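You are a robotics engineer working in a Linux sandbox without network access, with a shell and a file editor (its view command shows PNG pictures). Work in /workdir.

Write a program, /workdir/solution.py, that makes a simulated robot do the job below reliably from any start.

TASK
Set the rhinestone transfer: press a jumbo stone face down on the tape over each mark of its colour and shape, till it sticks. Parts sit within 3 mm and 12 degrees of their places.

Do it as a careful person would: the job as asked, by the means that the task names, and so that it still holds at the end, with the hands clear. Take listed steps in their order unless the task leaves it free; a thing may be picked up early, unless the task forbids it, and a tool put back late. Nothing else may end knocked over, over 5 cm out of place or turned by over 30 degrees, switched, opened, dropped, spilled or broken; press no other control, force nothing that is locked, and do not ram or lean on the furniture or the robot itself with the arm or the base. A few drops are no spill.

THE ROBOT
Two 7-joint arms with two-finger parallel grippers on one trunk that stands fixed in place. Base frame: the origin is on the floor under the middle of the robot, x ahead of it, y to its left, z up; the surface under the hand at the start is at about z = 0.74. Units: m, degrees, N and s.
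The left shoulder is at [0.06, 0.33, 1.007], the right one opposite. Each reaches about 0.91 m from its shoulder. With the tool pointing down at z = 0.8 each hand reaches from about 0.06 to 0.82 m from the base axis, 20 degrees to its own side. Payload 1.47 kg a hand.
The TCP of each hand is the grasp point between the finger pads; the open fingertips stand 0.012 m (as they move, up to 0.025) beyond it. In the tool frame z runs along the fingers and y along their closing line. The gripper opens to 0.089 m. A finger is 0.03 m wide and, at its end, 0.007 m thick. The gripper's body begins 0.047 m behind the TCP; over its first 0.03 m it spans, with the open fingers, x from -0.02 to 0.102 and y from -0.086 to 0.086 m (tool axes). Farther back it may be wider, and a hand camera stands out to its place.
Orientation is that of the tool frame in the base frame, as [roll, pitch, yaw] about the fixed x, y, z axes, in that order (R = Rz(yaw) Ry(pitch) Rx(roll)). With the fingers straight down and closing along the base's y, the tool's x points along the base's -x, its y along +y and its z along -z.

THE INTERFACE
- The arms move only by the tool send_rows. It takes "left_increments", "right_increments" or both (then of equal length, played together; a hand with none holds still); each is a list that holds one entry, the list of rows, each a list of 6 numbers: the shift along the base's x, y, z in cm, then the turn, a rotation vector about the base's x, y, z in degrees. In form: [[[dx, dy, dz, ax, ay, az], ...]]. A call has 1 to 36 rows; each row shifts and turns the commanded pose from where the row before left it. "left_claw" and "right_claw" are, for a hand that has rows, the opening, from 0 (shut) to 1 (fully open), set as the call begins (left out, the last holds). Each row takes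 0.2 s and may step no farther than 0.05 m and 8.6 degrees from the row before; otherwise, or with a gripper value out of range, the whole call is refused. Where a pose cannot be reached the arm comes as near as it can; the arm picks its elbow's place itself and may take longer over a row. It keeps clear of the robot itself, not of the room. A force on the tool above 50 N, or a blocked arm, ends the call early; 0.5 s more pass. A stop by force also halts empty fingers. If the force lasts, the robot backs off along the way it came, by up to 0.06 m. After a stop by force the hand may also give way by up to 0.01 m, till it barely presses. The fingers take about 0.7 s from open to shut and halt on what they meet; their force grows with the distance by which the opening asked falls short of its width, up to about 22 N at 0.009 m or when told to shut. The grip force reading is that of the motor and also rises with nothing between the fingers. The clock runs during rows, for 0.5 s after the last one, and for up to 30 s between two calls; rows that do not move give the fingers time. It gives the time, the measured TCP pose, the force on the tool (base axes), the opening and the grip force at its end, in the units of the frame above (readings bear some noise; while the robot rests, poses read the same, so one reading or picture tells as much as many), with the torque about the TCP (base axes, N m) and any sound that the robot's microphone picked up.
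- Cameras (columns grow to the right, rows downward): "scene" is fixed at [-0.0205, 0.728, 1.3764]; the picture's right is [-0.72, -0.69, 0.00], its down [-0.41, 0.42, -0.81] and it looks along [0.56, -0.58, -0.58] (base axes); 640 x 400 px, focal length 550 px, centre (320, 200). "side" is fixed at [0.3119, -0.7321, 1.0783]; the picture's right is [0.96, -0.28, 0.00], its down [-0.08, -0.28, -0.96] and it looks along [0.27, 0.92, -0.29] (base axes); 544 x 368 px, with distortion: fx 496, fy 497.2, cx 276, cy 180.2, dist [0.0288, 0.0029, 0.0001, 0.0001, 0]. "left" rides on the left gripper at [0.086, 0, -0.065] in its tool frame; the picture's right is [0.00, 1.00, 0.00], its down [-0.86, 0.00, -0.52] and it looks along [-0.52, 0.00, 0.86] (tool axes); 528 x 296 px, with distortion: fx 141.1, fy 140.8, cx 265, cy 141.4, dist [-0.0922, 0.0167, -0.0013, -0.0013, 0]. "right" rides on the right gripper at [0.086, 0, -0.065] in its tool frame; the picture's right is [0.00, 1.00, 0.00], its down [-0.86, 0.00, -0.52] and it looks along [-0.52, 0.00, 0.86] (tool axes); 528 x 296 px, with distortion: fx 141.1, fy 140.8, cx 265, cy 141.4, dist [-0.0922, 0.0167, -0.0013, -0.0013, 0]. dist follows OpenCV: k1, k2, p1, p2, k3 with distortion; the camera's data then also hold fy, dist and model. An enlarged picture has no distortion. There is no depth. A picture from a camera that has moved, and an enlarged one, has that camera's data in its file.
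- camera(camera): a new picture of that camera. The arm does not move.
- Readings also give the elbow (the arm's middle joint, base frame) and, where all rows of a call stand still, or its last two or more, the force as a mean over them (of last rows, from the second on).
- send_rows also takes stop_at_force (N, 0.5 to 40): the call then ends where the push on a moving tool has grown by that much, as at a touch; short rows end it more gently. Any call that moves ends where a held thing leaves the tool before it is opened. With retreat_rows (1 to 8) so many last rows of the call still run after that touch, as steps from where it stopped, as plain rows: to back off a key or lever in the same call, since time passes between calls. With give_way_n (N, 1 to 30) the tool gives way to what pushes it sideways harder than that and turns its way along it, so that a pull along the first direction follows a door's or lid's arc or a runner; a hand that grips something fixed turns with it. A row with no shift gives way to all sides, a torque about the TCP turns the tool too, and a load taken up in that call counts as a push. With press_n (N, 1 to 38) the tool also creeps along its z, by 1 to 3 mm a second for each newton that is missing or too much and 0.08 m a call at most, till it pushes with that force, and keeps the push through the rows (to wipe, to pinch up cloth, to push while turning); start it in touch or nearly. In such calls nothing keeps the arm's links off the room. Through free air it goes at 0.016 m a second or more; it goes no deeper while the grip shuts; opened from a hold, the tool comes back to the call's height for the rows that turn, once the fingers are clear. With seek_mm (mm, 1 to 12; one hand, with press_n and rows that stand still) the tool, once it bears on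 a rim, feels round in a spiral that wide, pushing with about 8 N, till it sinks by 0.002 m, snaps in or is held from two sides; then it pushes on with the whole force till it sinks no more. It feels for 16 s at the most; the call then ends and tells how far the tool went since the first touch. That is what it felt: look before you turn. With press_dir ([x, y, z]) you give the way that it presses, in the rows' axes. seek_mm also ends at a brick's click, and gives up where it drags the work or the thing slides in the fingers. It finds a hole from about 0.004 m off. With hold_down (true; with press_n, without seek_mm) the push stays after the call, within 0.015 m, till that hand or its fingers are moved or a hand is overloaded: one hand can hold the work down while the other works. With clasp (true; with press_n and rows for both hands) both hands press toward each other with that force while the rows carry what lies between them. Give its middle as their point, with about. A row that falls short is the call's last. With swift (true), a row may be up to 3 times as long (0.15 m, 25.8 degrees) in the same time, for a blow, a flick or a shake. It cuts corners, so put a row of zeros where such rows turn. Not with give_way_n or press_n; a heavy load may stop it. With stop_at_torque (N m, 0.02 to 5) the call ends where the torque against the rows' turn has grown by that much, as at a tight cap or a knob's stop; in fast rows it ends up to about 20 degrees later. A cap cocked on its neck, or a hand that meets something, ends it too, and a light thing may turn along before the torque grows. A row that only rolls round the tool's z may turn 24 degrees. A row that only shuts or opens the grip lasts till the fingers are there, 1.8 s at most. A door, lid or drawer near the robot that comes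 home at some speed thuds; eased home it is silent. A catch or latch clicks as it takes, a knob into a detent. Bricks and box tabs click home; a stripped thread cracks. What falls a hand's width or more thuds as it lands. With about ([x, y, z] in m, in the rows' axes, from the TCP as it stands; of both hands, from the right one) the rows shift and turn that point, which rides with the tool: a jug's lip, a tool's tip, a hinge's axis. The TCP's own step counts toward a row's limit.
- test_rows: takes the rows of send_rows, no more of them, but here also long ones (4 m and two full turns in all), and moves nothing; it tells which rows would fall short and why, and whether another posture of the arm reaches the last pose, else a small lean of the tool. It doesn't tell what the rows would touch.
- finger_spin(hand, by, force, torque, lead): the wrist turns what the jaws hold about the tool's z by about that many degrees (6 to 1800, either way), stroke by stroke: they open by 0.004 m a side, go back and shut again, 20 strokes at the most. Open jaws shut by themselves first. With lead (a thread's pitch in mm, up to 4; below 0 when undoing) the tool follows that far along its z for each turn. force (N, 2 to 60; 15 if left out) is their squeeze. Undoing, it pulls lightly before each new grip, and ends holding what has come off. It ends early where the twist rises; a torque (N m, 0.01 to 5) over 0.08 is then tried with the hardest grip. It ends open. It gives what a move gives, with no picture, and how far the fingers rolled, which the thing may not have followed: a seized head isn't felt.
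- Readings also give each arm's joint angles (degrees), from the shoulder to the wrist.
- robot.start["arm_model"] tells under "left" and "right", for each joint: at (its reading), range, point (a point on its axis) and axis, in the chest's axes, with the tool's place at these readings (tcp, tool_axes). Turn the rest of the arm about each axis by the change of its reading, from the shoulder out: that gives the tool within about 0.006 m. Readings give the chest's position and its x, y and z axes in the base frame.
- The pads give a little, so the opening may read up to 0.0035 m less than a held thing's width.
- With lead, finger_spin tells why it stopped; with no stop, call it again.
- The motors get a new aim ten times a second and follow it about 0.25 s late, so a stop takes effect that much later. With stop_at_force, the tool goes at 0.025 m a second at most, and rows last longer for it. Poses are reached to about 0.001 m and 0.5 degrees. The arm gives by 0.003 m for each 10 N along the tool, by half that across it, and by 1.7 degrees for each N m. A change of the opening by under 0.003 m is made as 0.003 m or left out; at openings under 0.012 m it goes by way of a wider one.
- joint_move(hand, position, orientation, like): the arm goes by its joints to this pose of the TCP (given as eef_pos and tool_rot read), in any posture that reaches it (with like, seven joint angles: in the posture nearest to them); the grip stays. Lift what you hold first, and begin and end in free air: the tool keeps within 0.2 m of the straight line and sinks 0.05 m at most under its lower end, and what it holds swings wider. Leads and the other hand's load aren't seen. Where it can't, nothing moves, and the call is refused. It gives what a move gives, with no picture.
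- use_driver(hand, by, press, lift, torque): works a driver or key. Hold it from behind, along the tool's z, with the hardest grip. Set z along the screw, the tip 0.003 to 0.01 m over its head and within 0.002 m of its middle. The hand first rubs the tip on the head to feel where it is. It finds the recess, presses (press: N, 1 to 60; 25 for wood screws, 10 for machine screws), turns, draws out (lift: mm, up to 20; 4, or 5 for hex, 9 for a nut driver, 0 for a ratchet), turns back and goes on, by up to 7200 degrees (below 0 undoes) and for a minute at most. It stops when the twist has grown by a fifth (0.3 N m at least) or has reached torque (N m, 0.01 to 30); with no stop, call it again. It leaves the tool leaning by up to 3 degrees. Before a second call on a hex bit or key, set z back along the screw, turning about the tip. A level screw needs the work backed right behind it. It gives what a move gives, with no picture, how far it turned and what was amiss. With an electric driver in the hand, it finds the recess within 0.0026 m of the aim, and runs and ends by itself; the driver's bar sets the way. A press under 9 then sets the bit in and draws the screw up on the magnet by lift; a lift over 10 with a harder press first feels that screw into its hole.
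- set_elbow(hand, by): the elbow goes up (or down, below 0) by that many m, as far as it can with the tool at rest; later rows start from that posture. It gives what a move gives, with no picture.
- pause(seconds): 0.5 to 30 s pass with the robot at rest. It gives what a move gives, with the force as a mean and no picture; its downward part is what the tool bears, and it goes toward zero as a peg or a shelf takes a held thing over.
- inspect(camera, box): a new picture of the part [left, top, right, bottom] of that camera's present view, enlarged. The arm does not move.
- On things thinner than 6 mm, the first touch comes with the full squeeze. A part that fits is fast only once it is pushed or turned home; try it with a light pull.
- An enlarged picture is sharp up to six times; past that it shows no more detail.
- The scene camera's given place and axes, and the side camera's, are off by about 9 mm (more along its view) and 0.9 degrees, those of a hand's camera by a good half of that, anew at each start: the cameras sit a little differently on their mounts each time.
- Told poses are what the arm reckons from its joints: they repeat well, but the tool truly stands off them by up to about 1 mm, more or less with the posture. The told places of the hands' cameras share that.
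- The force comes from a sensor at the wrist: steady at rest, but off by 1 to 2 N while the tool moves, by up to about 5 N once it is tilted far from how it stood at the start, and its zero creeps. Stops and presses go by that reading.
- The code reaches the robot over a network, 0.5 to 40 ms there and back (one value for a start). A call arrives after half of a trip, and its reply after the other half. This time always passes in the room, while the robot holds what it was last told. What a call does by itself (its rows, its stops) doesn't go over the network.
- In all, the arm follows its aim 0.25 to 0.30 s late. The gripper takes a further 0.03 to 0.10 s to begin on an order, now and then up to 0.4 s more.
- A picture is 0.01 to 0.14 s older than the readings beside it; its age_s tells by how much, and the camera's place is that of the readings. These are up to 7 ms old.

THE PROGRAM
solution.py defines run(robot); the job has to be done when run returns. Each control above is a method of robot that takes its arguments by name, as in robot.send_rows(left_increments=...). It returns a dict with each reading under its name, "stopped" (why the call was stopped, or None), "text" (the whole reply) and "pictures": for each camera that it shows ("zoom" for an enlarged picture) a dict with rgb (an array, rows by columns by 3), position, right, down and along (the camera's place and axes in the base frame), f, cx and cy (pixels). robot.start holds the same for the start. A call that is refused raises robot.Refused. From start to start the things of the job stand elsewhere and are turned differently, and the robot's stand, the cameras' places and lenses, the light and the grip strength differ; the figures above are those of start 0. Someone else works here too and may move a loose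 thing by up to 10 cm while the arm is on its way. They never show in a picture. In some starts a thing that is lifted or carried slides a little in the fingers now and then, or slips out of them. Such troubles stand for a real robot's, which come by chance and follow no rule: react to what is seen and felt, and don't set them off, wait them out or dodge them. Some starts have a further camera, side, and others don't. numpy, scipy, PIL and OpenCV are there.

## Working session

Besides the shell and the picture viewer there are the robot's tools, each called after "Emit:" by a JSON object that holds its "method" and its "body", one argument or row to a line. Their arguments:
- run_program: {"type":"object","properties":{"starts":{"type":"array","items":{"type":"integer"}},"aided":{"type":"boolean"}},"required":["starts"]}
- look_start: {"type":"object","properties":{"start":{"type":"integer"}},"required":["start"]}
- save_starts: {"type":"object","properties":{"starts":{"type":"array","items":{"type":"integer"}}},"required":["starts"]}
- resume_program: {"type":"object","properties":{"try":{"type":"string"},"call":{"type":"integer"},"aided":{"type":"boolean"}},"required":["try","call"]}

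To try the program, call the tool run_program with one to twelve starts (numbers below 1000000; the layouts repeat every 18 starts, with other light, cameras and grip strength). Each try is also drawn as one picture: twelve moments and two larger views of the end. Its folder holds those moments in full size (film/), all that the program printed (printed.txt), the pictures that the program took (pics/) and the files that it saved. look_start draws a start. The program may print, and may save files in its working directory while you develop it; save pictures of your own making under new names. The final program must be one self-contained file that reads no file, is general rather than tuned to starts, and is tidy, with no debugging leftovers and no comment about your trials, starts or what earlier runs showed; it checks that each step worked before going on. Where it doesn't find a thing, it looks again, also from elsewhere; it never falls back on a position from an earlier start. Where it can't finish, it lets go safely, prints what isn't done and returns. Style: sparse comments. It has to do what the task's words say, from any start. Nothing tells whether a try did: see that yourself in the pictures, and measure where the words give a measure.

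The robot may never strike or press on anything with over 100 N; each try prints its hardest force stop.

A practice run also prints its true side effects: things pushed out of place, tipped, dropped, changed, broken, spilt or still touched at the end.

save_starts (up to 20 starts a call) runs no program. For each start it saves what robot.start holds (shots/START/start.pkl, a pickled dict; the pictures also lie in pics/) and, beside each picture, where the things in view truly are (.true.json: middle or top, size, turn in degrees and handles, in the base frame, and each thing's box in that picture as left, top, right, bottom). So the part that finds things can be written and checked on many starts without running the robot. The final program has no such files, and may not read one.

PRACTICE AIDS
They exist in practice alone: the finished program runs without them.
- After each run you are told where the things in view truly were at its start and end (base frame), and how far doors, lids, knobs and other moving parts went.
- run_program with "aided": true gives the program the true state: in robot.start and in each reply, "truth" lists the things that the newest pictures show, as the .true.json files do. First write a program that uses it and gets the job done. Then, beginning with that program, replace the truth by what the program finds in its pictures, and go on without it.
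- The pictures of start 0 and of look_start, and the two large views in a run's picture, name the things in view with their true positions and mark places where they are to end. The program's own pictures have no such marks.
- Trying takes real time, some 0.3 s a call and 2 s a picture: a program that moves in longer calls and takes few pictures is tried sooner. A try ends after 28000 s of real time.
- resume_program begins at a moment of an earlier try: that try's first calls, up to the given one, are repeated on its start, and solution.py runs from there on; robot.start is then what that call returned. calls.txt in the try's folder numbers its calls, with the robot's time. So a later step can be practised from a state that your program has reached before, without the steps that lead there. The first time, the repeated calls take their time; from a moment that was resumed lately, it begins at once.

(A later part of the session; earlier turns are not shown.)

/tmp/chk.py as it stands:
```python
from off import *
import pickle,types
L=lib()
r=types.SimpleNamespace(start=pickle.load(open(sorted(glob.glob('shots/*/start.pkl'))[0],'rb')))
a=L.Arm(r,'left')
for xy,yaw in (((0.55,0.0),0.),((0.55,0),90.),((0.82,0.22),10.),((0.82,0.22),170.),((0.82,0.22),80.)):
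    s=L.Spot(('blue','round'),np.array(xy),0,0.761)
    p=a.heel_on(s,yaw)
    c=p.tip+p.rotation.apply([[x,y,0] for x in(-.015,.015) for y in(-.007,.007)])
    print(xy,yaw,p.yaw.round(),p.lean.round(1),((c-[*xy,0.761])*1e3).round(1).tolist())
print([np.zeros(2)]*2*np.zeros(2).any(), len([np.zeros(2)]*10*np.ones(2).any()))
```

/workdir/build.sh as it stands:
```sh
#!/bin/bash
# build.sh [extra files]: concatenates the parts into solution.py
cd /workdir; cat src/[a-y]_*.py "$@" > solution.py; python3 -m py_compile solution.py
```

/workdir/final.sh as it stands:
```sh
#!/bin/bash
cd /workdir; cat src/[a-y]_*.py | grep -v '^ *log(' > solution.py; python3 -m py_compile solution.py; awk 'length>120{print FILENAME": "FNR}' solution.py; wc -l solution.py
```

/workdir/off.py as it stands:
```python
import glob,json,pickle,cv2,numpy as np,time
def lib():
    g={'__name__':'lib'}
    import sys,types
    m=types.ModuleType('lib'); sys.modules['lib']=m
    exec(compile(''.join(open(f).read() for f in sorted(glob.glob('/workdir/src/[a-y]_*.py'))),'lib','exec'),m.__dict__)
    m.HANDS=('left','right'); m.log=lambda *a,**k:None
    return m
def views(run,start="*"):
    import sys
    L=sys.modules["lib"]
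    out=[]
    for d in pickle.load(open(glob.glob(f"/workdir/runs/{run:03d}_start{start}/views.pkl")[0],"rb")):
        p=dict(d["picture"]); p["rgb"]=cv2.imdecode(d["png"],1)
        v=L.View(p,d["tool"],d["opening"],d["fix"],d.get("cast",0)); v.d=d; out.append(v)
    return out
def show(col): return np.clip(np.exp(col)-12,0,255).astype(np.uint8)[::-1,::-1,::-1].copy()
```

```bash
cd /workdir; cat src/p_job.py | sed -n 300,600p; cat src/zz_drop2.py
```

```text
        return stone

    def put_aside(self):
        arm = self.arm
        for _ in range(3):
            xy = self.free_place()
            pose = arm.plain(xy, CARRY_Z + 0.005, 25 if self.tilt[0] > -SLIGHT_LEAN else 180)
            pose.lean = turn(self.tilt, pose.yaw)
            self.travel(pose)
            level = LOOSE_Z - self.held.z
            arm.move(pose.at_height(level + 0.014), step=0.012)
            arm.feel(level - 0.004, 0.0008)
            if arm.aim.tip[2] < level + 0.004:
                break
            self.table.free[norm(self.table.grid.xy - xy) < 0.06] = 0
            arm.lift()
        else:
            arm.feel(level - 0.004, 0.0015)
        self.stones.append(replace(self.let_go(), z=LOOSE_Z, score=2))
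        arm.lift()

    def turn_over(self, stone):
        """Stands a face-up stone on its edge, from where it topples onto its face."""
        arm = self.arm
        yaws = YAWS if stone.is_round else stone.angle + np.arange(0, 360, 90)
        yaw = min(yaws, key=lambda y: abs(arm.swing(y, stone.xy) - 100))
        xy, width = stone.pinch(yaw)

        def tip_hand(lean, opening=None):
            pose = arm.on_corner(xy, yaw, lean)
            self.travel(pose.at_height(CARRY_Z + 0.01), opening)
            arm.sink(pose.at_height(pose.tip[2] - 0.003), pose.tip[2] + 0.003)

        tip_hand(TURN_FROM, width + WIDE_SLACK)
        self.shut_on(stone, width, WIDE_SLACK)
        try:
            arm.lift()
            tip_hand(TURN_TO)
        finally:
            arm.set_fingers(width + WIDE_SLACK)
            stone.xy = xy + 0.007 * unit(yaw)
        arm.lift()

    def seat(self, target):
        """The pose that brings the held stone onto the target with the most room for the fingers."""
        arm, held = self.arm, self.held
        yaws = YAWS if held.is_round else np.array([target.angle - held.angle])
        costs = self.setting_costs(target, yaws, held.pinch(0)[0][:1])[:, 0] + abs(wrap(yaws - arm.aim.yaw)) / 200
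        if costs.min() > 40:
            raise Trouble(f"the fingers have no room at the {target.name} mark with this grip")
        yaw = yaws[np.argmin(costs)]
        return arm.posed(at(target.xy - turn(held.xy, yaw), CARRY_Z), yaw)

    def line_up(self, mark):
        """Hovers over the mark and measures it and the held stone; gives the mark as seen and the held stone's view."""
        arm, target, searched = self.arm, mark.out_of(self.board), False
        for _ in range(5):
            self.travel(self.seat(target))
            tracked = self.track_board()
            target, pose = mark.out_of(self.board), arm.pose
            expected, level = self.held.out_of(pose.frame).xy, pose.tip[2] + self.held.z
            view = arm.look([target.xy, expected], [BOARD_Z, level], 0.026)
            seen = study(view, target.xy, BOARD_Z, mark_edge, 0.002, mark.kind[1:])
            if tracked and seen.score > 0.4 and seen.kind == mark.kind:
                target = replace(target, xy=seen.xy)
            elif not searched:
                self.find_board()
                target, searched = mark.out_of(self.board), True
                continue
            stone = study(view, expected, level, reach=0.008, shapes=self.held.kind[1:])
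            log("hover", mark=(seen.xy - mark.out_of(self.board).xy) * 1e3, score=[seen.score, stone.score], held=(stone.into(pose.frame).xy - self.held.xy) * 1e3, angle=wrap(stone.angle - pose.yaw - self.held.angle))
            if stone.score < 0.2:
                raise Trouble(f"the {mark.name} stone does not sit well in the fingers")
            self.held = replace(stone.into(pose.frame), kind=self.held.kind, z=self.held.z)
            goal = self.seat(target)
            if norm(goal.tip - pose.tip) < 0.008 and abs(goal.yaw - pose.yaw) < 13:
                return target, stone, pose
        raise Trouble(f"the hand could not be lined up with the {mark.name} mark")

    def lay(self, target, sighting, hover):
        """Lets the held stone go just above the tape, so that the opening fingers cannot tear it loose."""
        arm = self.arm
        for _ in range(4):
            level, goal = SET_Z - self.held.z + RELEASE_GAP, self.seat(target)
            arm.move(goal.at_height(min(level + 0.011, arm.aim.tip[2] + 0.004)), step=0.012)
            idle = arm.push
            touched = arm.feel(level, 0.0006) or arm.push - idle > 0.9
            if touched:
                # It sits lower in the fingers than thought, which also corrects its sighting.
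                rise = SET_Z - arm.pose.tip[2]
                if rise < 0.001:
                    raise Trouble(f"something is in the way at the {target.name} mark")
                again = sighting.on_level(hover.tip[2] + rise).into(hover.frame)
                self.held = replace(self.held, xy=again.xy, z=rise)
            miss = self.held.out_of(arm.pose.frame).xy - target.xy
            log("lay", touched=touched, dz=(arm.pose.tip[2] - level) * 1e3, arm=(arm.pose.tip - goal.tip)[:2] * 1e3, miss=miss * 1e3, f=arm.push - idle, yaw=arm.aim.yaw, j=arm.joints[2:4], room=finger_room(rims(s.out_of(self.board) for s in self.placed.values()), target, np.array([arm.aim.yaw]), self.held.pinch(0)[0][:1], NARROW_SLACK)[0, 0] * 1e3)
            if not touched and norm(miss) < 0.0012:
                break
        return replace(self.let_go(), z=SET_Z)

    def approach(self, stone):
        """Brings the shut fingertips over a stone."""
        arm = self.arm
        poses = [arm.heel_on(stone, yaw) for yaw in YAWS]
        efforts = [abs(pose.yaw - arm.aim.yaw) / 200 + (pose.lean @ unit(pose.yaw + 90) / 5) ** 2 for pose in poses]
        self.travel(poses[np.argmin(self.hand_costs(poses)[:, 0] + efforts)].at_least(CARRY_Z), 0)

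    def press(self, stone, shift=np.zeros(2)):
        """Bears on a stone's back with the shut fingertips, and draws it along by `shift`."""
        arm = self.arm
        pose = arm.heel_on(stone, arm.aim.yaw)
        arm.move(arm.aim.at_least(stone.z + 0.008), step=0.006)
        arm.move(pose.at_height(pose.tip[2] + 0.005), opening=0, step=0.012, wait=2)
        idle = arm.push
        if not arm.feel(pose.tip[2] - 0.003, 0.0008):
            raise Trouble(f"the {stone.name} stone is not under the fingers")
        still = [np.zeros(6)] * 3
        slide = [np.r_[shift * 10, 0, 0, 0, 0]] * 10 if shift.any() else []
        for extra in range(4):
            arm.send(still + slide + still, press_n=PRESS + extra + max(idle, 0), press_dir=[0, 0, -1])
            pressed = arm.push - idle
            if slide or pressed > 0.7 * PRESS:
                break
        log("press", f=pressed, idle=idle, z=(arm.pose.tip[2] - pose.tip[2]) * 1e3, xy=(arm.pose.tip - pose.tip)[:2] * 1e3, side=arm.reading[arm.hand + "_wrist_force"][:2], lean=norm(pose.lean))
        arm.aim = replace(arm.aim, tip=at(arm.aim.tip[:2] + shift, arm.pose.tip[2] - 0.0004 * pressed))
        arm.move(arm.aim.at_height(CARRY_Z), step=0.03)
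        if pressed < 0.7 * PRESS and not slide:
            raise Trouble(f"the {stone.name} stone was pressed too lightly")

    def draw_clear(self, stone, clutter):
        """Draws a stone that is hemmed in over the table, away from the clutter and toward the arm."""
        paths = stone.xy + unit(YAWS)[:, None] * np.linspace(0.005, 0.03, 6)[:, None]
        crowding = squeeze(norm(paths[..., None, :] - clutter).min(-1, initial=1), 0.03, 0.01).sum(1)
        goal = paths[np.argmin(crowding + 50 * norm(paths[:, -1] - self.arm.shoulder[:2])), -1]
        log("draw", xy=stone.xy * 1e3, goal=goal * 1e3)
        self.approach(stone)
        self.press(stone, goal - stone.xy)
        stone.xy = goal
        self.withdraw()

    def judge(self, mark, stone, share):
        """Keeps a stone (in the board's axes) as set if it is within this share of the tolerance, else as loose."""
        turned = abs(wrap(stone.angle - mark.angle)) * (not mark.is_round)
        self.placed.pop(mark, None)
        if norm(stone.xy - mark.xy) < MOST_OFF * share and turned < MOST_TURNED * share:
            self.placed[mark] = stone
        else:
            self.stones.append(replace(stone.out_of(self.board), score=2))
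            print(f"The {mark.name} stone is {norm(stone.xy - mark.xy) * 1e3:.1f} mm and {turned:.0f} degrees off.")

    def set_held(self, mark):
        arm = self.arm
        target, sighting, hover = self.line_up(mark)
        bias = target.into(self.board).xy - mark.xy
        self.unsure = True
        self.press(self.lay(target, sighting, hover))
        arm.move(hover, opening=LOOK_OPENING)
        if not self.track_board():
            self.find_board()
            self.travel(arm.posed(at(mark.out_of(self.board).xy, CARRY_Z), hover.yaw))
            self.track_board()
        xy = mark.out_of(self.board).xy
        stone = study(arm.look(xy, SET_Z, 0.03), xy, SET_Z, reach=0.005, shapes=mark.kind[1:])
        if stone.score < 0.25 or stone.face_up:
            raise Trouble(f"no stone shows on the {mark.name} mark")
        stone = stone.into(self.board)
        log("check", err=(stone.xy - bias - mark.xy) * 1e3, angle=wrap(stone.angle - mark.angle), score=stone.score)
        self.judge(mark, replace(stone, kind=mark.kind, xy=stone.xy - bias), 0.7)
        self.unsure = False

    def step(self, mark):
        """Moves one stone: onto the mark if it can, else to a handier place."""
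        option = None if self.unsure else self.choose(mark)
        if option is None and self.surveys < 30:
            self.search()
            option = self.choose(mark)
        if option is None:
            raise Trouble(f"no {mark.name} stone was found")
        stone, arm = option
        self.use(arm)
        stone.failures += 1
        clutter = self.examine(stone)
        grip = self.plan_grip(stone, clutter, mark if stone.kind == mark.kind and not stone.face_up else None)
        log("take " + arm.hand[0] + " " + stone.name, n=self.marks.index(mark), xy=stone.xy * 1e3, z=stone.z * 1e3, yaw=grip.yaw, ahead=grip.ahead * 1e3, direct=grip.direct, lean=norm(self.grip_pose(stone, grip.yaw, grip.ahead).lean), room=grip.room * 1e3, skew=askew(stone, grip.yaw), j=arm.joints[2:4], t=arm.reading["t"])
        if grip.room < 0.001 and stone.z < LOOSE_Z + 0.002 and stone.failures < 3:
            return self.draw_clear(stone, clutter)
        self.failed_grips.append(grip)
        self.take(stone, grip)
        self.failed_grips.pop()
        if grip.direct:
            self.set_held(mark)
        else:
            self.put_aside()
        if stone.face_up:
            moved = self.stones[-1]
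            if self.sight(moved):
                self.turn_over(moved)
            moved.face_up, moved.failures = False, 0

    def recover(self):
        """After trouble: up, and what is still held goes down on a bare place, or else where the hand is."""
        for _ in range(3):
            try:
                self.arm.lift()
                if self.held is not None and self.arm.opening < 0.012:
                    self.held, self.unsure = None, True
                if self.held is not None:
                    self.put_aside()
                self.withdraw()
                return
            except Trouble as trouble:
                print(f"While recovering, {trouble}.")
        if self.held is not None:
            self.arm.feel(TABLE_Z, 0.001)
            self.let_go()
            self.unsure = True

    def attempt(self, action, *arguments):
        try:
            action(*arguments)
            return True
        except Trouble as trouble:
            print(f"A step failed: {trouble}.")
            self.recover()
            return False

    def review(self):
        """Measures every set stone once more, from two sides."""
        self.use(min(self.arms, key=lambda a: norm(self.board[:2] - a.shoulder[:2])))
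        arm, sightings = self.arm, {mark: [] for mark in self.placed}
        self.find_board()
        for swing in (30, 130):
            self.travel(arm.plain(self.board[:2], BOARD_Z + 0.13, swing), FULL_OPENING)
            if not self.track_board():
                raise Trouble("the board's edges do not show")
            for mark, found in sightings.items():
                xy = mark.out_of(self.board).xy
                found.append(study(arm.look(xy, SET_Z, 0.03), xy, SET_Z, reach=0.005).into(self.board))
        for mark, found in sightings.items():
            good = [s for s in found if s.score > 0.25 and s.kind[0] in (None, mark.kind[0]) and not s.face_up]
            if good:
                angle = max(good, key=lambda s: s.score).angle
                self.judge(mark, Spot(mark.kind, np.mean([s.xy for s in good], 0), angle, SET_Z), 0.9)
            else:
                del self.placed[mark]
                self.unsure = True
        log("review", err=[norm(s.xy - m.xy) * 1e3 for m, s in self.placed.items()], angle=[wrap(s.angle - m.angle) for m, s in self.placed.items() if not m.is_round])

    def finish(self):
        """Presses all set stones a second time, and measures them before and after."""
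        self.review()
        for stone in self.set_stones():
            self.approach(stone)
            self.press(stone)
        self.review()

    def work(self):
        for arm in self.arms:
            arm.park()
        self.read_sheet()
        for _ in range(3):
            for mark in self.marks:
                for _ in range(6):
                    if mark not in self.placed:
                        self.attempt(self.step, mark)
            finished = self.attempt(self.finish)
            if finished and len(self.placed) == len(self.marks):
                return
        missing = [mark.name for mark in self.marks if mark not in self.placed]
        raise Trouble(f"these marks have no stone: {', '.join(missing)}" if missing else "the last pressing failed")


def run(robot):
    job = Job(robot)
    try:
        job.work()
        print(f"All {len(job.marks)} stones are set.")
    except (Trouble, robot.Refused) as trouble:
        print(f"Not done, with {len(job.placed)} of {len(job.marks)} stones set: {trouble}.")
    finally:
        if job.arm is not None:
            job.recover()
            job.attempt(job.arm.park)

# ---- practice only: drops held stones on edges
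_N, _UP, _RNG = {}, {}, np.random.default_rng(5)
_set_held, _turn_over = Job.set_held, Job.turn_over
def _dropping(self, mark):
    c = mark.kind[0]
    if _N.get(c, 0) >= 5 or _UP.get(c, 0) + sum(s.face_up and s.kind == mark.kind for s in self.stones) >= 2:
        return _set_held(self, mark)
    _N[c] = _N.get(c, 0) + 1
    if _N[c] % 3 == 0:
        return _set_held(self, mark)
    arm = self.arm
    for _ in range(200000):
        xy = self.board[:2] + _RNG.uniform(-0.14, 0.14, 2)
        if 0.001 < past_board(xy, self.board) < 0.003 and xy[0] < self.board[0] + 0.06 and arm.side * xy[1] > -0.1: break
    pose = arm.plain(xy, CARRY_Z); pose.tip[:2] -= turn(self.held.xy, pose.yaw)
    self.travel(pose)
    _LINES.append(f"[{len(_LOG)}] DROP {c} at {xy.round(3)}")
    arm.set_fingers(0.035); arm.set_fingers(0)
    raise Trouble("dropped")
def _turning(self, stone):
    _UP[stone.kind[0]] = _UP.get(stone.kind[0], 0) + 1
    _turn_over(self, stone)
    want = stone.xy.copy()
    v = self.arm.look(stone.xy, LOOSE_Z, 0.04)
    self.arm.move(self.arm.plain(stone.xy, 0.80), opening=0.04); v = self.arm.look(stone.xy, LOOSE_Z, 0.04)
    g = Grid(stone.xy, 0.05, 0.0007)
    r = [(s.face_up, np.round(turn(s.xy - want, -self.flip_yaw) * 1e3).tolist()) for f in (find_face_down, find_face_up) for s in f(v, g, LOOSE_Z)]
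    _b.print(f"[{len(_LOG)}] TURNED {stone.name}", r)
_corner = Arm.on_corner
def _corner2(self, xy, yaw, lean):
    _JOB[0].flip_yaw = yaw
    return _corner(self, xy, yaw, lean)
Job.set_held, Job.turn_over, Arm.on_corner = _dropping, _turning, _corner2
```

```bash
cd /workdir; ./build.sh src/z_dev.py src/zz_drop2.py; cat src/z_dev.py | head -60
```

```text
# ================= development only
import pickle as _pickle, sys as _sys, traceback as _tb, builtins as _b
_LOG, _LINES, _COUNT = [], [], [0]
def log(tag, **values):
    _LINES.append(f"[{len(_LOG)}] " + tag + " " + " ".join(f"{k}={np.round(np.asarray(v, float), 2 if k == 'score' else 1).tolist()}" for k, v in values.items()))
def print(*a):
    _COUNT[0] += 1
    if (_COUNT[0] < 14 and "dropped" not in str(a[0])) or "stones are set" in str(a[0]) or "Not done" in str(a[0]): _b.print(f"[{len(_LOG)}]", *[str(x)[-200:] for x in a])
    _LINES.append(f"[{len(_LOG)}] !! " + " ".join(map(str, a)))
_view = Arm.view
def _logged(self, picture):
    v = _view(self, picture)
    if picture is not self.lens:
        f = _sys._getframe(1); names = []
        while f and len(names) < 5: names.append(f.f_code.co_name); f = f.f_back
        _LOG.append(dict(hand=self.hand, tool=v.tool, opening=v.opening, fix=self.fix.copy(), cast=self.cast.copy(), stack=names, t=self.reading["t"],
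                         picture={k: x for k, x in picture.items() if k != "rgb"}, board=_JOB[0].board if _JOB else None,
                         png=cv2.imencode(".png", picture["rgb"])[1]))
    return v
Arm.view = _logged
_JOB = []
_init = Job.__init__
def _init2(self, robot):
    _init(self, robot); _JOB.append(self)
Job.__init__ = _init2
_survey = Job.search
def _survey2(self):
    _survey(self)
    _LINES.append(f"[{len(_LOG)}] survey " + " ".join(f"{s.kind[0][0]}{s.kind[1][0]}{s.score}{'UP' if s.face_up else ''}({s.xy[0]*1e3:.0f},{s.xy[1]*1e3:.0f},{s.z*1e3-749:.0f})" for s in sorted(self.stones, key=lambda s: s.kind)))
Job.search = _survey2
_send = Arm.send
def _send2(self, rows, opening=None, **options):
    before = self.pose.tip[2]
    stopped = _send(self, rows, opening, **options)
    f = norm(np.array(self.reading[self.hand + "_wrist_force"]))
    fr = _sys._getframe(1); names = []
    while fr and len(names) < 4: names.append(fr.f_code.co_name); fr = fr.f_back
    if stopped or f > 9 or "turn_over" in names:
        _LINES.append(f"[{len(_LOG)}] send t={self.reading['t']} {names} z {before:.4f}>{self.pose.tip[2]:.4f} f={f:.1f} o={self.opening:.4f} {stopped}")
    return stopped
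Arm.send = _send2
_run = run
def run(robot):
    try:
        _run(robot)
        if "after" in globals(): after(robot, _JOB[0])
    except Exception:
        print(_tb.format_exc())
    finally:
        _pickle.dump(_LOG, open("views.pkl", "wb"))
        open("log.txt", "w").write("\n".join(_LINES) + "\n")
        _b.print(*[l for l in _LINES if " kick " in l][-1:])
```

Emit:
{"method": "run_program", "body": {
  "starts": [14,8],
  "aided": true
}}

```text
start 14: the program ran to its end; ended at 1994 s after 1563 calls; force stops 0; side effects: none; picture: runs/054_start14/film.png
truly, at the start (base frame, m): pattern board middle [0.565, -0.065, 0.746], turned -90.0 degrees; jumbo orange stone middle [0.719, -0.325, 0.744], turned 140.0 degrees; jumbo orange stone middle [0.565, -0.356, 0.748], turned -8.0 degrees; jumbo orange stone middle [0.715, -0.214, 0.744], turned -100.0 degrees; jumbo orange stone middle [0.449, -0.267, 0.744], turned -75.0 degrees; jumbo orange stone middle [0.702, -0.09, 0.744], turned -84.0 degrees; jumbo orange stone middle [0.698, -0.27, 0.744], turned 54.0 degrees; jumbo orange stone middle [0.703, -0.036, 0.744], turned 27.0 degrees; jumbo orange stone middle [0.748, -0.382, 0.744], turned 7.0 degrees; jumbo blue stone middle [0.361, 0.013, 0.744], turned 93.0 degrees; jumbo blue stone middle [0.564, 0.085, 0.744], turned 64.0 degrees; jumbo blue stone middle [0.389, 0.07, 0.744], turned -75.0 degrees; jumbo blue stone middle [0.586, 0.157, 0.748], turned -108.0 degrees; jumbo blue stone middle [0.347, 0.168, 0.744], turned -59.0 degrees; jumbo blue stone middle [0.479, 0.151, 0.744], turned 99.0 degrees; jumbo blue stone middle [0.743, 0.209, 0.744], turned 178.0 degrees
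truly, at the end (base frame, m): pattern board middle [0.565, -0.065, 0.746], turned -90.0 degrees; jumbo orange stone middle [0.53, -0.14, 0.756], turned 161.0 degrees; jumbo orange stone middle [0.61, -0.086, 0.756], turned -142.0 degrees; jumbo orange stone middle [0.583, -0.14, 0.756], turned -92.0 degrees; jumbo orange stone middle [0.573, -0.087, 0.756], turned 105.0 degrees; jumbo orange stone middle [0.611, -0.14, 0.756], turned -82.0 degrees; jumbo orange stone middle [0.556, -0.141, 0.756], turned 65.0 degrees; jumbo orange stone middle [0.61, -0.114, 0.756], turned -65.0 degrees; jumbo orange stone middle [0.572, -0.114, 0.756], turned -56.0 degrees; jumbo blue stone middle [0.602, 0.004, 0.756], turned 74.0 degrees; jumbo blue stone middle [0.576, 0.004, 0.756], turned 18.0 degrees; jumbo blue stone middle [0.584, -0.049, 0.756], turned -105.0 degrees; jumbo blue stone middle [0.568, -0.022, 0.756], turned -19.0 degrees; jumbo blue stone middle [0.526, 0.01, 0.756], turned 167.0 degrees; jumbo blue stone middle [0.557, -0.049, 0.756], turned 102.0 degrees; jumbo blue stone middle [0.611, -0.022, 0.757], turned -90.0 degrees
[215] TURNED blue round [(np.False_, [-1.0, 4.0]), (True, [-1.0, 3.0])]
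[230] TURNED blue round [(np.False_, [-2.0, 2.0]), (True, [-2.0, 1.0])]
[357] TURNED orange round [(np.False_, [1.0, -1.0])]
[370] TURNED orange round [(np.False_, [0.0, -3.0])]
[419] TURNED green drop [(np.False_, [-3.0, 6.0]), (True, [-4.0, 11.0])]
[459] A step failed: the fingers did not get hold of the green drop stone.
[471] A step failed: the green drop stone is not where it was.
[508] A step failed: the fingers did not get hold of the green drop stone.
[514] TURNED green drop [(np.False_, [2.0, -2.0]), (True, [3.0, 5.0])]
[607] All 20 stones are set.

start 8: the program ran to its end; ended at 1933 s after 1584 calls; force stops 0; side effects: none; picture: runs/054_start8/film.png
truly, at the start (base frame, m): pattern board middle [0.565, 0.035, 0.746], turned -90.0 degrees; jumbo orange stone middle [0.706, -0.018, 0.744], turned -59.0 degrees; jumbo orange stone middle [0.631, -0.306, 0.744], turned -155.0 degrees; jumbo orange stone middle [0.716, -0.154, 0.744], turned 11.0 degrees; jumbo orange stone middle [0.4, -0.12, 0.744], turned -12.0 degrees; jumbo orange stone middle [0.451, -0.169, 0.744], turned 12.0 degrees; jumbo orange stone middle [0.395, -0.044, 0.744], turned -120.0 degrees; jumbo orange stone middle [0.369, -0.211, 0.744], turned 20.0 degrees; jumbo orange stone middle [0.537, -0.14, 0.748], turned -58.0 degrees; jumbo blue stone middle [0.302, 0.125, 0.744], turned -74.0 degrees; jumbo blue stone middle [0.46, 0.383, 0.744], turned 67.0 degrees; jumbo blue stone middle [0.686, 0.328, 0.744], turned 179.0 degrees; jumbo blue stone middle [0.361, 0.189, 0.744], turned 108.0 degrees; jumbo blue stone middle [0.573, 0.185, 0.744], turned -153.0 degrees; jumbo blue stone middle [0.435, 0.142, 0.744], turned -70.0 degrees; jumbo blue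 stone middle [0.36, 0.141, 0.744], turned 127.0 degrees
truly, at the end (base frame, m): pattern board middle [0.566, 0.035, 0.746], turned -90.0 degrees; jumbo orange stone middle [0.61, -0.015, 0.756], turned -151.0 degrees; jumbo orange stone middle [0.611, -0.041, 0.756], turned -141.0 degrees; jumbo orange stone middle [0.572, -0.014, 0.756], turned -74.0 degrees; jumbo orange stone middle [0.61, 0.014, 0.756], turned 104.0 degrees; jumbo orange stone middle [0.53, -0.041, 0.756], turned 10.0 degrees; jumbo orange stone middle [0.557, -0.041, 0.756], turned -107.0 degrees; jumbo orange stone middle [0.573, 0.012, 0.756], turned 132.0 degrees; jumbo orange stone middle [0.584, -0.041, 0.756], turned -59.0 degrees; jumbo blue stone middle [0.526, 0.11, 0.756], turned 118.0 degrees; jumbo blue stone middle [0.529, 0.051, 0.756], turned 37.0 degrees; jumbo blue stone middle [0.603, 0.103, 0.756], turned 159.0 degrees; jumbo blue stone middle [0.609, 0.079, 0.756], turned -68.0 degrees; jumbo blue stone middle [0.576, 0.103, 0.756], turned 149.0 degrees; jumbo blue stone middle [0.584, 0.051, 0.756], turned -66.0 degrees; jumbo blue stone middle [0.556, 0.051, 0.756], turned 129.0 degrees
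[174] TURNED blue round [(np.False_, [-3.0, -1.0]), (True, [-3.0, -1.0])]
[197] TURNED blue round [(np.False_, [-6.0, -2.0]), (True, [-6.0, -2.0])]
[320] A step failed: the orange round stone is not where it was.
[326] TURNED orange round [(np.False_, [-3.0, 1.0])]
[408] TURNED orange round [(np.False_, [1.0, -1.0])]
[664] All 20 stones are set.
```

```bash
cd /workdir; ./final.sh; md5sum solution.py; ls runs | tail -4
```

```text
1359 solution.py
6a3861ecef9c815fa1d999771526f6ec  solution.py
052_start14
053_start14
054_start14
054_start8
```

```bash
cd /workdir; cp solution.py bak/solution_v4.py; nproc; for d in runs/036_* runs/038_* runs/040_* runs/041_* runs/054_*; do echo $d $(stat -c '%y' $d/calls.txt | cut -c12-19) $(stat -c '%w' $d | cut -c12-19) $(wc -l < $d/calls.txt); done; cat chk.py | head -60
```

```text
2
runs/036_start1008 00:00:00 04:06:37 893
runs/036_start10090 00:00:00 04:06:05 915
runs/036_start2017 00:00:00 04:06:05 878
runs/036_start3027 00:00:00 04:06:21 862
runs/036_start4036 00:00:00 04:06:05 944
runs/036_start5045 00:00:00 04:06:38 851
runs/036_start6054 00:00:00 04:06:05 836
runs/036_start7063 00:00:00 04:06:21 852
runs/036_start8072 00:00:00 04:06:22 831
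runs/036_start9081 00:00:00 04:06:22 850
runs/038_start20026 00:00:00 04:44:27 860
runs/038_start21003 00:00:00 04:44:26 817
runs/038_start22001 00:00:00 04:44:17 868
runs/038_start23010 00:00:00 04:44:17 846
runs/038_start24016 00:00:00 04:44:17 834
runs/038_start25002 00:00:00 04:44:17 911
runs/040_start36011 00:00:00 06:24:46 861
runs/040_start37812 00:00:00 06:24:45 836
runs/040_start39613 00:00:00 06:24:58 892
runs/040_start41414 00:00:00 06:24:45 900
runs/040_start43215 00:00:00 06:25:01 816
runs/040_start45017 00:00:00 06:24:46 867
runs/041_start57602 00:00:00 07:38:30 832
runs/041_start59403 00:00:00 07:38:32 869
runs/041_start66607 00:00:00 07:38:16 862
runs/041_start68408 00:00:00 07:38:16 2046
runs/041_start70209 00:00:00 07:38:16 913
runs/041_start72010 00:00:00 07:38:15 867
runs/054_start14 00:00:00 18:11:59 1563
runs/054_start8 00:00:00 18:11:59 1584
"""Offline check of a clean run: offsets of all 20 stones from the known pattern, from the last pictures."""
import sys,glob,json,os,cv2,numpy as np
from off import lib
L=lib()
M=L.Rotation.from_matrix(np.array([[0,1,0],[-.856,0,-.517],[-.517,0,.856]]).T).as_matrix()
MK=[('blue',-16.2,v,0) for v in (44.6,17.6,-9.4,-36.4)]+[('blue',*p,0) for p in ((-43.1,44.6),(-68.8,37.1),(-68.9,10.3),(-43.2,2.8),(-58,-19.7),(-75.6,-39.7))]
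MK+=[('orange',*p,0) for p in ((21.7,44.6),(48.7,44.6),(75.7,44.6),(75.7,17.6),(75.7,-9.4),(75.7,-36.4),(21.6,6.8),(48.7,6.8))]
MK+=[('green',-28.7,-67.5,180),('green',28.8,-63.3,20)]
def pics(d):
    out=[]
    for f in sorted(glob.glob(d+'/pics/*.json'),key=lambda f:int(os.path.basename(f).split('_')[0])):
        n,k=os.path.basename(f)[:-5].split('_')
        if int(n)>0: out.append((k,f))
    return out
def view(f,fix=np.zeros(6),cast=np.zeros(3)):
    p=json.load(open(f))
    for k in ('position','right','down','along'): p[k]=np.array(p[k])
    p['rgb']=cv2.imread(f[:-5]+'.png')[...,::-1]
    R=np.array([p['right'],p['down'],p['along']]).T@M.T
    return L.View(p,(p['position']-R@[0.086,0,-0.065],R),0.0887,fix,cast)
def check(d):
    P=pics(d)
    whole=[i for i,(k,f) in enumerate(P) if k!='zoom'][-2:]
    hand=P[whole[-1]][0]
    z=[f for k,f in P if k=='zoom']
    zs=[json.load(open(f))['position'][2] for f in z[:30]]
    cal=[i for i in range(len(zs)-5) if zs[i]>1.06 and all(h<1.06 for h in zs[i+1:i+6])]
    o=cal[-2 if hand=='left' else -1]
    vs=[view(f) for f in z[o+1:o+6]]
    pose=next(p for p in (L.spot_sheet(v,L.SHEET_SIZE) for v in [view(z[o])]+vs) if p is not None)
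    fix,pose,size,mis=L.adjust(vs,pose,L.SHEET_SIZE)
    cast=L.colour_cast(vs,pose,size)
    pose=next(p for p in (L.spot_sheet(view(P[i][1],fix,cast),size) for i in (whole[0]-1,*whole)) if p is not None)
    y0={7:-2,11:-178}.get(int(d.split("start")[1])%18,-90); pose[2]=y0+L.wrap(2*(pose[2]-y0))/2
    res={m:[] for m in MK}; tiles={}
    for w in whole:
        pose=L.fit_sheet(view(P[w][1],fix,cast),pose,size,0.006)
        zs=[view(f,fix,cast) for k,f in P[w+1:w+21]]
        for m in MK:
            xy=pose[:2]+L.turn(np.array(m[1:3])/1e3,pose[2])
            v=min(zs,key=lambda v:L.norm(v.middle(L.SET_Z)-xy))
            shape='drop' if m[0]=='green' else 'round'
            s=L.study(v,xy,L.SET_Z,reach=0.005).into(pose)
            res[m].append(s)
            g=L.Grid(xy,0.017,0.0003,pose[2])
            im=np.clip(np.exp(v.plan(g,L.SET_Z)[0])-12,0,255).astype(np.uint8)[...,::-1].copy()
            pts=L.turn(L.outline(shape)[0]*0.6,m[3])/g.step+g.middle
            cv2.polylines(im,[np.round(pts[:,::-1]*8).astype(np.int32)],True,(0,0,255),1,cv2.LINE_AA,3)
            tiles[m]=im
    offs=[L.norm(np.mean([s.xy for s in r],0)*1e3-m[1:3]) for m,r in res.items()]
    bad=[(m,[(s.kind,round(s.score,2)) for s in r]) for m,r in res.items() if not any(s.kind==(m[0],'drop' if m[0]=='green' else 'round') and s.score>0.25 for s in r)]
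    ang=[[round(float(L.wrap(s.angle-m[3]))) for s in r] for m,r in res.items() if m[0]=='green']
    print(os.path.basename(d),'max off %.1f mean %.1f'%(max(offs),np.mean(offs)),'drops off',np.round(offs[-2:],1),'turned',ang,'odd',bad,[(m,[(np.round(s.xy*1e3-m[1:3],1).tolist(),round(s.score,2)) for s in r]) for (m,r),o in zip(res.items(),offs) if o>2])
    return [tiles[m] for m in MK]
if __name__=='__main__':
    rows=[]
    for d in sorted(sum((glob.glob('runs/%03d_start%s'%(int(r.split(',')[0]),(r+',*').split(',')[1])) for r in sys.argv[1:]),[])):
        try: t=check(d)
        except Exception as e:
            import traceback; traceback.print_exc(); continue
```

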